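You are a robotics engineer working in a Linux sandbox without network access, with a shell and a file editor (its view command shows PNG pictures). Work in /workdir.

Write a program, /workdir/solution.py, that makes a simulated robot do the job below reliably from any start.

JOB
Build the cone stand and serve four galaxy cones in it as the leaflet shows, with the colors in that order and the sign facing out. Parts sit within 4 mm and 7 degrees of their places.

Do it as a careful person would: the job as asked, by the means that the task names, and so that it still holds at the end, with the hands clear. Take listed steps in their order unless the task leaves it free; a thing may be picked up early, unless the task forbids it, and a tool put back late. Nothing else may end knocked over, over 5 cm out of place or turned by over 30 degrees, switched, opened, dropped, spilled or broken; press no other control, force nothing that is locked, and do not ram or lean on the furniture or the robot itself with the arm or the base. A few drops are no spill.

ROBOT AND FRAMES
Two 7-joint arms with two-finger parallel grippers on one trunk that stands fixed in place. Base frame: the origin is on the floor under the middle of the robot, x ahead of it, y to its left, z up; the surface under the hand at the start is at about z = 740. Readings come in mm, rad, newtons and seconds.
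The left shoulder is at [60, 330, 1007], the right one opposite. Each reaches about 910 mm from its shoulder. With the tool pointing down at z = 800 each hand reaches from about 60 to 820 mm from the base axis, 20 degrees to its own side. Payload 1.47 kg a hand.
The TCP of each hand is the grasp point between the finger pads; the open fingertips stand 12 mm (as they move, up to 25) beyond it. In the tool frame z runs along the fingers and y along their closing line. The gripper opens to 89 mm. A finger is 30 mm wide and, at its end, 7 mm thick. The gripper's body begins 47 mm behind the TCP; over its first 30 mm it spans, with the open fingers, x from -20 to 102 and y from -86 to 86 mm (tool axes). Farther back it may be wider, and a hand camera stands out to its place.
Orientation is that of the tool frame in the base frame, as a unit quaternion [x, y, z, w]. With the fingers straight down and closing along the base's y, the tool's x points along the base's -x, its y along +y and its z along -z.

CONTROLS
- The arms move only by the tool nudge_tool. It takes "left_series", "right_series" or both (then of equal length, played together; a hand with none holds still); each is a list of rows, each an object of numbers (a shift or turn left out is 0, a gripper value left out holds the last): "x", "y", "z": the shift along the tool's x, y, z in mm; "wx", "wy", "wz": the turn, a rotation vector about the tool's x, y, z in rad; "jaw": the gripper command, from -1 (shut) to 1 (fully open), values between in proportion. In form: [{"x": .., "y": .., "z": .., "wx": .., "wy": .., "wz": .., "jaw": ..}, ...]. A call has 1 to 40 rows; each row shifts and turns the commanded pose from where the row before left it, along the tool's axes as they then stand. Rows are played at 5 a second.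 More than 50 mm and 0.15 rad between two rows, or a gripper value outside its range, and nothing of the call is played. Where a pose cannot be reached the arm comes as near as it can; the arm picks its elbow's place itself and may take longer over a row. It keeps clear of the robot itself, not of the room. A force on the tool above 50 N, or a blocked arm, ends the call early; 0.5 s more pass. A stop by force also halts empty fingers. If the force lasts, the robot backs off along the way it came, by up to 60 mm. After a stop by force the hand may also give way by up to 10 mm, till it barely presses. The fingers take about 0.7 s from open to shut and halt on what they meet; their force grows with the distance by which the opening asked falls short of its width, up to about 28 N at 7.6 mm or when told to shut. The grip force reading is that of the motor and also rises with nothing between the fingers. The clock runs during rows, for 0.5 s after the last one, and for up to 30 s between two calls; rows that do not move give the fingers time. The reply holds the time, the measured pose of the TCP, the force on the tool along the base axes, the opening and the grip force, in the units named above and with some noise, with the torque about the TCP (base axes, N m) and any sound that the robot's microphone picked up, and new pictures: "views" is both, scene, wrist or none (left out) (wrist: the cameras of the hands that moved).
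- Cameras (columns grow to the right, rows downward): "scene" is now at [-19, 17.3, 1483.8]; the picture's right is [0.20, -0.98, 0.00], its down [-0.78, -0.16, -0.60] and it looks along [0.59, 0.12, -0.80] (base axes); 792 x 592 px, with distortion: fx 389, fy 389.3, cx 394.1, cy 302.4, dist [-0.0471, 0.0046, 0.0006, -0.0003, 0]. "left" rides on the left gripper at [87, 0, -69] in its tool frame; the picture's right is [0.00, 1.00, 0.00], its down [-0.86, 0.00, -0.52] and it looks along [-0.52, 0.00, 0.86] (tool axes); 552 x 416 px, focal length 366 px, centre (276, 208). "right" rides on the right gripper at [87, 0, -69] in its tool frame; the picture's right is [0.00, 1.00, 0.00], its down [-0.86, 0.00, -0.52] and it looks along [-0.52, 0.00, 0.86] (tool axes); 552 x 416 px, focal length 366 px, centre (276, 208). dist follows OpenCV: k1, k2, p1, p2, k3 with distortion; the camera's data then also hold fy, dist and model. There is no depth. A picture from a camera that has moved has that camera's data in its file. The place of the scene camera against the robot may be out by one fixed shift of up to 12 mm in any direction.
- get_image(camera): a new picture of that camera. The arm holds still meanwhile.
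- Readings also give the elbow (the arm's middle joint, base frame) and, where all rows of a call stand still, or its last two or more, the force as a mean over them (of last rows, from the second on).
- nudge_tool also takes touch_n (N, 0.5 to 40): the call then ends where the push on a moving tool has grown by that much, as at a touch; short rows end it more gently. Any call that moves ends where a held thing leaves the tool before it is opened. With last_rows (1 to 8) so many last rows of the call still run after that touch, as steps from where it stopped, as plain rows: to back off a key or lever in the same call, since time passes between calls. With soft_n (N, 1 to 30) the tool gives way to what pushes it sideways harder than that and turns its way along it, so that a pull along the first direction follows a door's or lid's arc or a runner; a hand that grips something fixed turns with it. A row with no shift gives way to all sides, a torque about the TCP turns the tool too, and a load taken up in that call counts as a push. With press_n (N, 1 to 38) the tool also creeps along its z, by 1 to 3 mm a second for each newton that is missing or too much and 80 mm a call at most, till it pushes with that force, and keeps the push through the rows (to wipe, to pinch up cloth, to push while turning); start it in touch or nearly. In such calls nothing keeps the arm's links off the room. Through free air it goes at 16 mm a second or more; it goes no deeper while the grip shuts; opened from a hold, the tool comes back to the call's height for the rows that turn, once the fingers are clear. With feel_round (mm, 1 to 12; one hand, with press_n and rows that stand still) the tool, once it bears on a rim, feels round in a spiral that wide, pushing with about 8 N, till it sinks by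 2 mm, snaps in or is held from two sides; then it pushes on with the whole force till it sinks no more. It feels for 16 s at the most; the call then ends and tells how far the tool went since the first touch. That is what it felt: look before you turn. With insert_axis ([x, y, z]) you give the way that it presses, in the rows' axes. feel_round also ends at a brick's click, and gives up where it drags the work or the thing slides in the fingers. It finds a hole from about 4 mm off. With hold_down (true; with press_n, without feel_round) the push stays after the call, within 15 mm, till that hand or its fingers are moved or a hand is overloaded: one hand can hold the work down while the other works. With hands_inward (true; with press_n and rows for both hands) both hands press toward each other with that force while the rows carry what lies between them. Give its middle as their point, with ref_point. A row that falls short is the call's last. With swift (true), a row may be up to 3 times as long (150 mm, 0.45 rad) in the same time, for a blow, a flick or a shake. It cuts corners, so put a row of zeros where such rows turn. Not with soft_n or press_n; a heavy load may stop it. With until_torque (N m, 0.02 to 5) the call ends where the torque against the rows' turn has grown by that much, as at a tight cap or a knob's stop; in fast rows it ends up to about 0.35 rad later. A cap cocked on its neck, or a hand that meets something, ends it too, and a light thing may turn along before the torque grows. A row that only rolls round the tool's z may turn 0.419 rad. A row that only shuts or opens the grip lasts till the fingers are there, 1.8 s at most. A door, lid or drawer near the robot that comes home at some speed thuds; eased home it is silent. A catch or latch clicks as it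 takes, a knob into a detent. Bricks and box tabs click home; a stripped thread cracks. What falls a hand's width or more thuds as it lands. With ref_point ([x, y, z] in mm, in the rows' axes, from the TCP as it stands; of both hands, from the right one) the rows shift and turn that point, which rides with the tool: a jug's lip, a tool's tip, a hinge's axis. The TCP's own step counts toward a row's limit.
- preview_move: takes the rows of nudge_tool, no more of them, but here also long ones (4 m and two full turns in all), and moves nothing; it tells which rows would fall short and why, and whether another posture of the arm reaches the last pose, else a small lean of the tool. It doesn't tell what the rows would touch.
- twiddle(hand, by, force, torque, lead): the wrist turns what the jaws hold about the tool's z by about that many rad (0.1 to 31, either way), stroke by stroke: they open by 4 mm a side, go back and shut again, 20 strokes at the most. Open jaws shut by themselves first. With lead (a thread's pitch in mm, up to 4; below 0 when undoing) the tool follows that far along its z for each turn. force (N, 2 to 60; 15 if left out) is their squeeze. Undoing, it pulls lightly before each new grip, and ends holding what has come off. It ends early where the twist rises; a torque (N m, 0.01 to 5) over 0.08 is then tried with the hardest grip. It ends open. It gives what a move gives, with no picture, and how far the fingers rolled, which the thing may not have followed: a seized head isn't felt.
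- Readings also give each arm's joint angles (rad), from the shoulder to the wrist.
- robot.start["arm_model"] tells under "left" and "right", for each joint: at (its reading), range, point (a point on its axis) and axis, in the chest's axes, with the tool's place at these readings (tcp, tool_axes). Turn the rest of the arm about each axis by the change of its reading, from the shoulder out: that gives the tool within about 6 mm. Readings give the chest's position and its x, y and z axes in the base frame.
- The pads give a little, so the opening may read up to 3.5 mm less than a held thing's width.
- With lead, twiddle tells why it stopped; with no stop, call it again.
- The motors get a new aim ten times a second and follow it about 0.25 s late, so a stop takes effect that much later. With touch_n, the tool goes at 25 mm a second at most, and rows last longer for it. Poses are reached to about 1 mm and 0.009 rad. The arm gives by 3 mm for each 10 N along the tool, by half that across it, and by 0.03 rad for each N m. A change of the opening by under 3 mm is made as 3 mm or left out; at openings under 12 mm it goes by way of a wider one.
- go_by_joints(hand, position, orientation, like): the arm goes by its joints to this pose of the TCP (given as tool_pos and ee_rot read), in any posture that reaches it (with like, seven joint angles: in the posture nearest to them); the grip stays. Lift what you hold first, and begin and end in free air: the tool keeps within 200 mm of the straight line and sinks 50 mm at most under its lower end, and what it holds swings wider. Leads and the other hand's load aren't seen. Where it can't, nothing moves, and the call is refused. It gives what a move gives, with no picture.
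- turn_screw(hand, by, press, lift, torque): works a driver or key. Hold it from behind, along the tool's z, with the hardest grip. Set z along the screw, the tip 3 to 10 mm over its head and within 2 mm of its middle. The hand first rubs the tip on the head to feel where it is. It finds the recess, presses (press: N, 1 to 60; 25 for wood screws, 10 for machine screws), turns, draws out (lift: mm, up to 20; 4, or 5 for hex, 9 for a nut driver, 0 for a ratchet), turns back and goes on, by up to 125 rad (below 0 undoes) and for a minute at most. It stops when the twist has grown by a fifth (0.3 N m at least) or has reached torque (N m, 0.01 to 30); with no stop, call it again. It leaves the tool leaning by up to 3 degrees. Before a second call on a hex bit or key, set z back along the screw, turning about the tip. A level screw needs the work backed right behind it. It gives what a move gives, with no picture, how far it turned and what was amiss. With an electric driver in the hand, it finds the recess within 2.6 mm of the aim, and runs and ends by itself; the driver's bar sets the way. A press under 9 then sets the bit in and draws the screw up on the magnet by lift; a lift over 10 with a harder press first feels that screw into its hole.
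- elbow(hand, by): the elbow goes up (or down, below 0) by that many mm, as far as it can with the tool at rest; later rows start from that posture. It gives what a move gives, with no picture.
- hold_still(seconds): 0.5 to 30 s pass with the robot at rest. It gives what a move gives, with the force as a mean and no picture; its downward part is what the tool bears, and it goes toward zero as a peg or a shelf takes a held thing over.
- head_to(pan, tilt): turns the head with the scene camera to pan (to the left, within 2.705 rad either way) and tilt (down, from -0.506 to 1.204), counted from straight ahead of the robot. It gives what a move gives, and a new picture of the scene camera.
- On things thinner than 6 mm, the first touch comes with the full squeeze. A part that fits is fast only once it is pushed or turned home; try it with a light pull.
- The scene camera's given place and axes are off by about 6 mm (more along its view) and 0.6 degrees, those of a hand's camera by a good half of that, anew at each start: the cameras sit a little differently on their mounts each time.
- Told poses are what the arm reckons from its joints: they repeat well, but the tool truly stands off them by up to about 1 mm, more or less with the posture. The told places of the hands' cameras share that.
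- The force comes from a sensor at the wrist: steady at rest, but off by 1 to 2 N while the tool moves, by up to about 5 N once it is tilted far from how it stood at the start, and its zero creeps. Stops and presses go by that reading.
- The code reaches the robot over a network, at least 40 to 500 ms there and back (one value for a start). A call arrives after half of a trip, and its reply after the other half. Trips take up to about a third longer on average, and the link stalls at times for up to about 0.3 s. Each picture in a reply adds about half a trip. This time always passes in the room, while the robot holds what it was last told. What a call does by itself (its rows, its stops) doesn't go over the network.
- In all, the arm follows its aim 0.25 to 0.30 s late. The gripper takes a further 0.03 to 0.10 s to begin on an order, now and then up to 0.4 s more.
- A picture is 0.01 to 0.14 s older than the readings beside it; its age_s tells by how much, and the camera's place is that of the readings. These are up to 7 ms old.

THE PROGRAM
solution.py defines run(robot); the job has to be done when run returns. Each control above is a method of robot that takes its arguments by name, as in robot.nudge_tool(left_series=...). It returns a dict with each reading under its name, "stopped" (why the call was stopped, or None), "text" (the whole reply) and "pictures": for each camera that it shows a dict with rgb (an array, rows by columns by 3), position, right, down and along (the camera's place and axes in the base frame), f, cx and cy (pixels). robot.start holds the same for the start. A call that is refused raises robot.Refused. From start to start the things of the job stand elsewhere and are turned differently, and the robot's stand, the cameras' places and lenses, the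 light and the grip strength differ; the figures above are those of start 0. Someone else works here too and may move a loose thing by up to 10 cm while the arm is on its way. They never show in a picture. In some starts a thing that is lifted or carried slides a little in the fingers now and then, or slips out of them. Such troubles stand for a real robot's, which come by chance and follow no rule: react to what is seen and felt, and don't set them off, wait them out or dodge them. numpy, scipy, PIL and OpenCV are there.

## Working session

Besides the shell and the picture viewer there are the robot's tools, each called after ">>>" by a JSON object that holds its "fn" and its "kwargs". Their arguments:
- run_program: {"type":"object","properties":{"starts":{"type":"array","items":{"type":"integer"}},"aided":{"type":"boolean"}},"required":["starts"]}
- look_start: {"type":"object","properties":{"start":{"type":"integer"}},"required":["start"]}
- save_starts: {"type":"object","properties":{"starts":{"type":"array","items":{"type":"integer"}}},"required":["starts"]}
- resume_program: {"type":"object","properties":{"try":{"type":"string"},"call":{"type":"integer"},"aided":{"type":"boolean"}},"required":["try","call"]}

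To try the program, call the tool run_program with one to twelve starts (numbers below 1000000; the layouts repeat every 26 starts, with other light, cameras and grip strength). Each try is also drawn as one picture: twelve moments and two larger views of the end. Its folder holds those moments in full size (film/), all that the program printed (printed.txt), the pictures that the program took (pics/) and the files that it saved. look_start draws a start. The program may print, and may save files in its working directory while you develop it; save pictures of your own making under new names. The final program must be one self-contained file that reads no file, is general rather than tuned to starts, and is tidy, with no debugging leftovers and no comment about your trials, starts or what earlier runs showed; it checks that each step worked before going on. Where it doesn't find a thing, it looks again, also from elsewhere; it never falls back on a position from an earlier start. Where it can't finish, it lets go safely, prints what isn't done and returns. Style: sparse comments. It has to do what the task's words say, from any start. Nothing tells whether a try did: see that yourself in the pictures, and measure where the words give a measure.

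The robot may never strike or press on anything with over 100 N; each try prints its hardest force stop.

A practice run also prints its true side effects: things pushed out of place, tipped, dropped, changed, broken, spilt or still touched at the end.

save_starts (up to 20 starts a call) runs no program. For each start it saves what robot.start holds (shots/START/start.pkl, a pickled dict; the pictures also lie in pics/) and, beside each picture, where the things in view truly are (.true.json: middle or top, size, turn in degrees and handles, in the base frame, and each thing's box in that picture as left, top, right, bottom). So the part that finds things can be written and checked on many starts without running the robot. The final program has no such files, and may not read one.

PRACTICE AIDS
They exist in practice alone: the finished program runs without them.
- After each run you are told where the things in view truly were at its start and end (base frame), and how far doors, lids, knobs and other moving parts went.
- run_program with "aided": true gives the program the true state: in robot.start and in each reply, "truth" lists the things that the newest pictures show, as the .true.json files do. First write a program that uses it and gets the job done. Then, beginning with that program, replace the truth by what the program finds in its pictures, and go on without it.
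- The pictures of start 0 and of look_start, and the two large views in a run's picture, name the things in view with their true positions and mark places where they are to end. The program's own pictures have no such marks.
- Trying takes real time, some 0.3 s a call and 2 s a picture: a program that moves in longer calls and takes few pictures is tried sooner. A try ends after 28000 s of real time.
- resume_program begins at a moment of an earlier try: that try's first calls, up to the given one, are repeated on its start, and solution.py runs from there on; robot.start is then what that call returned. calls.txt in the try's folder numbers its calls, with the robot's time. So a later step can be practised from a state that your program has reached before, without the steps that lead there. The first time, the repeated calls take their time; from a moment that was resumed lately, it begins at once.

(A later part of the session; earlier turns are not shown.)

View /tmp/a.png

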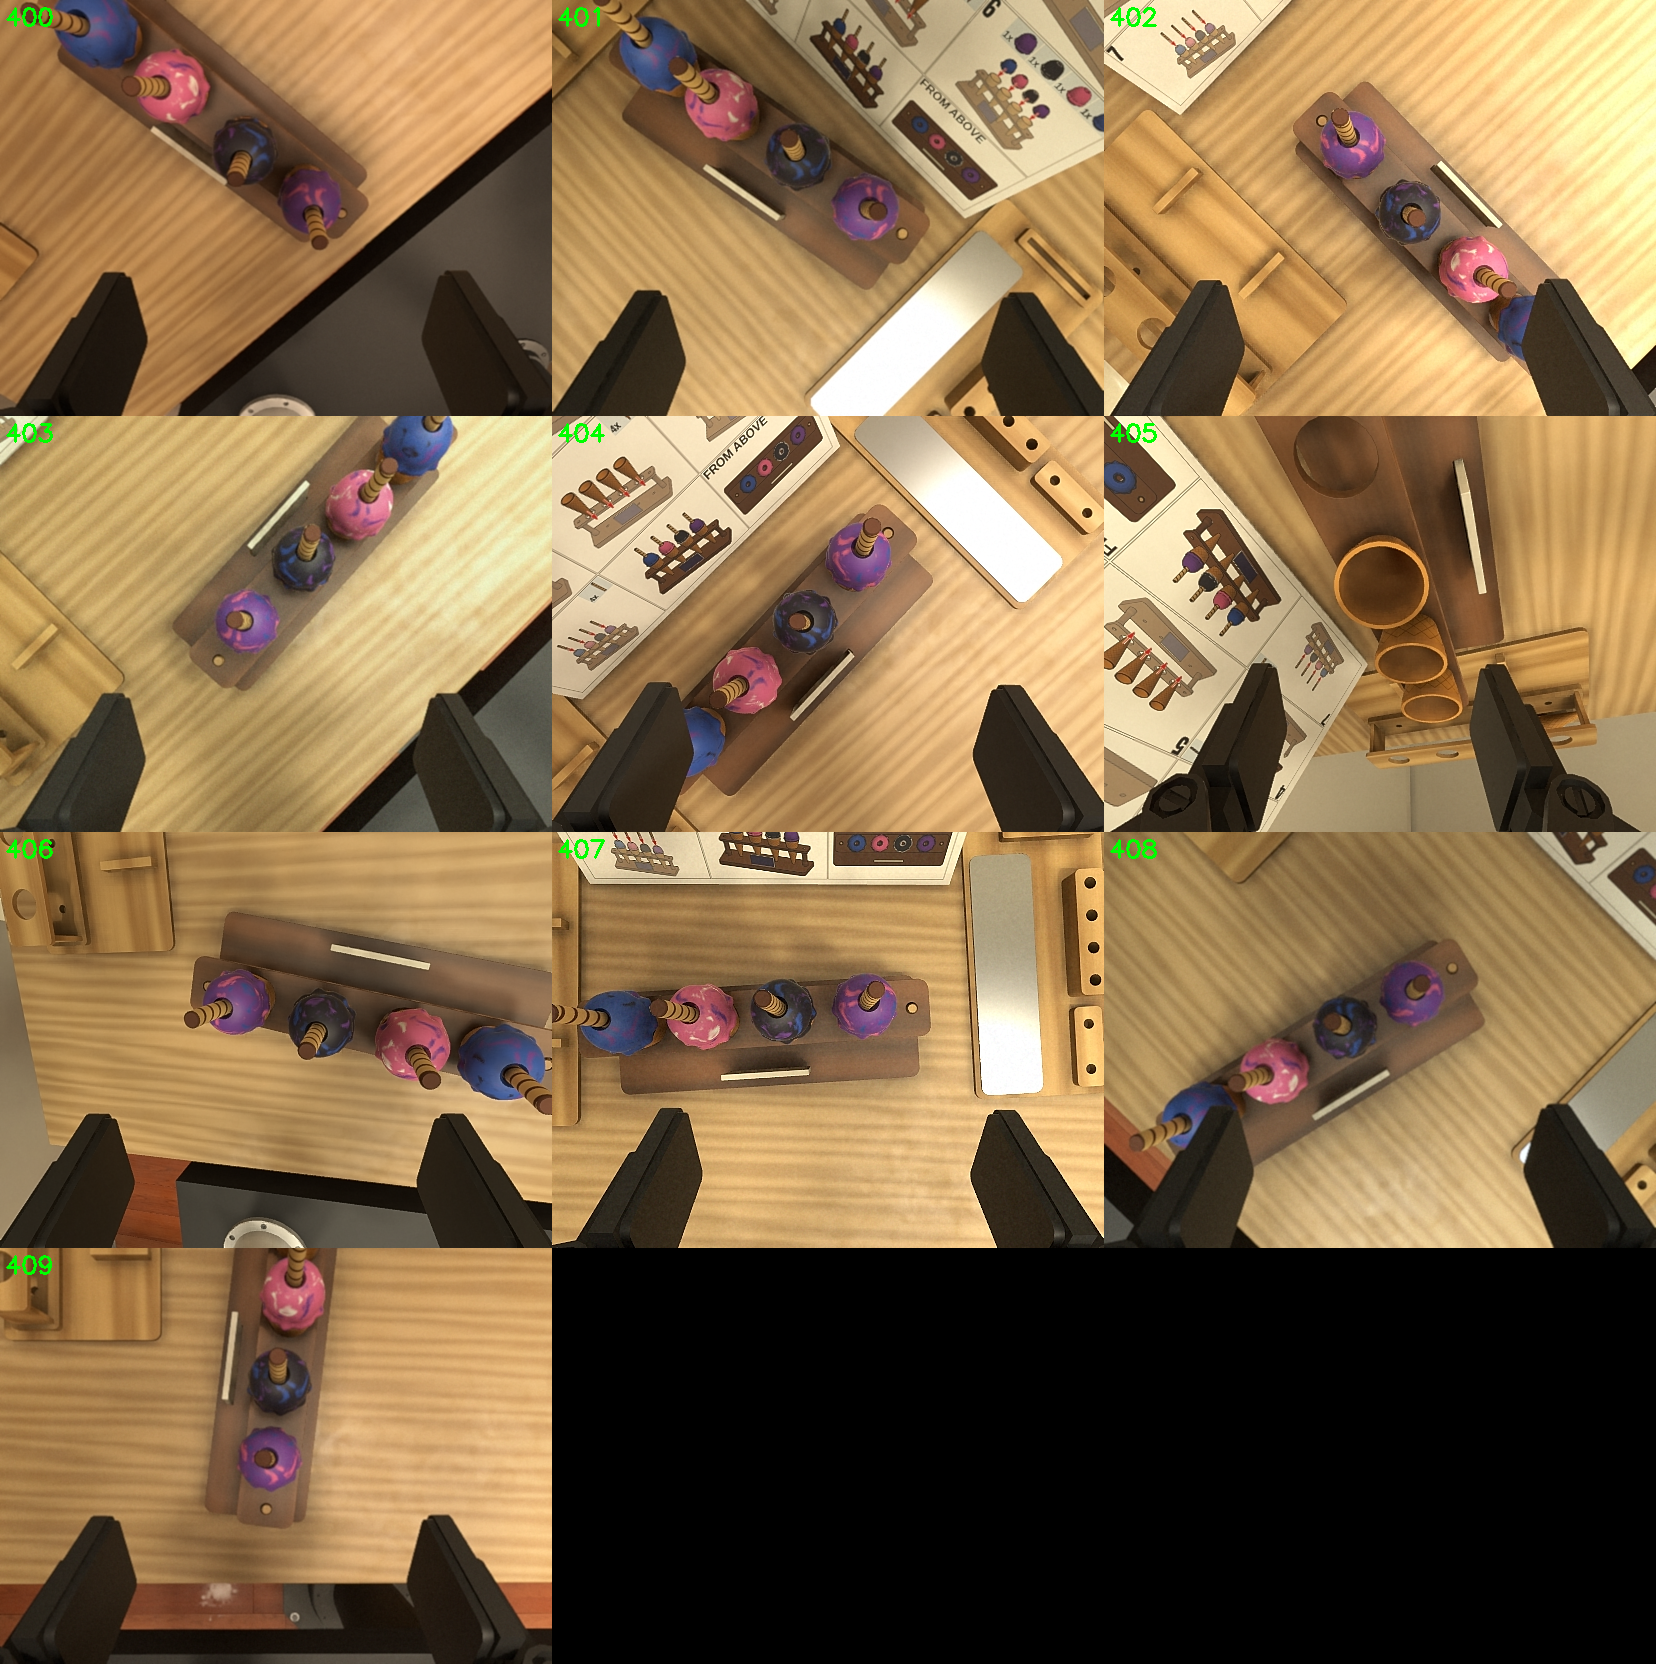

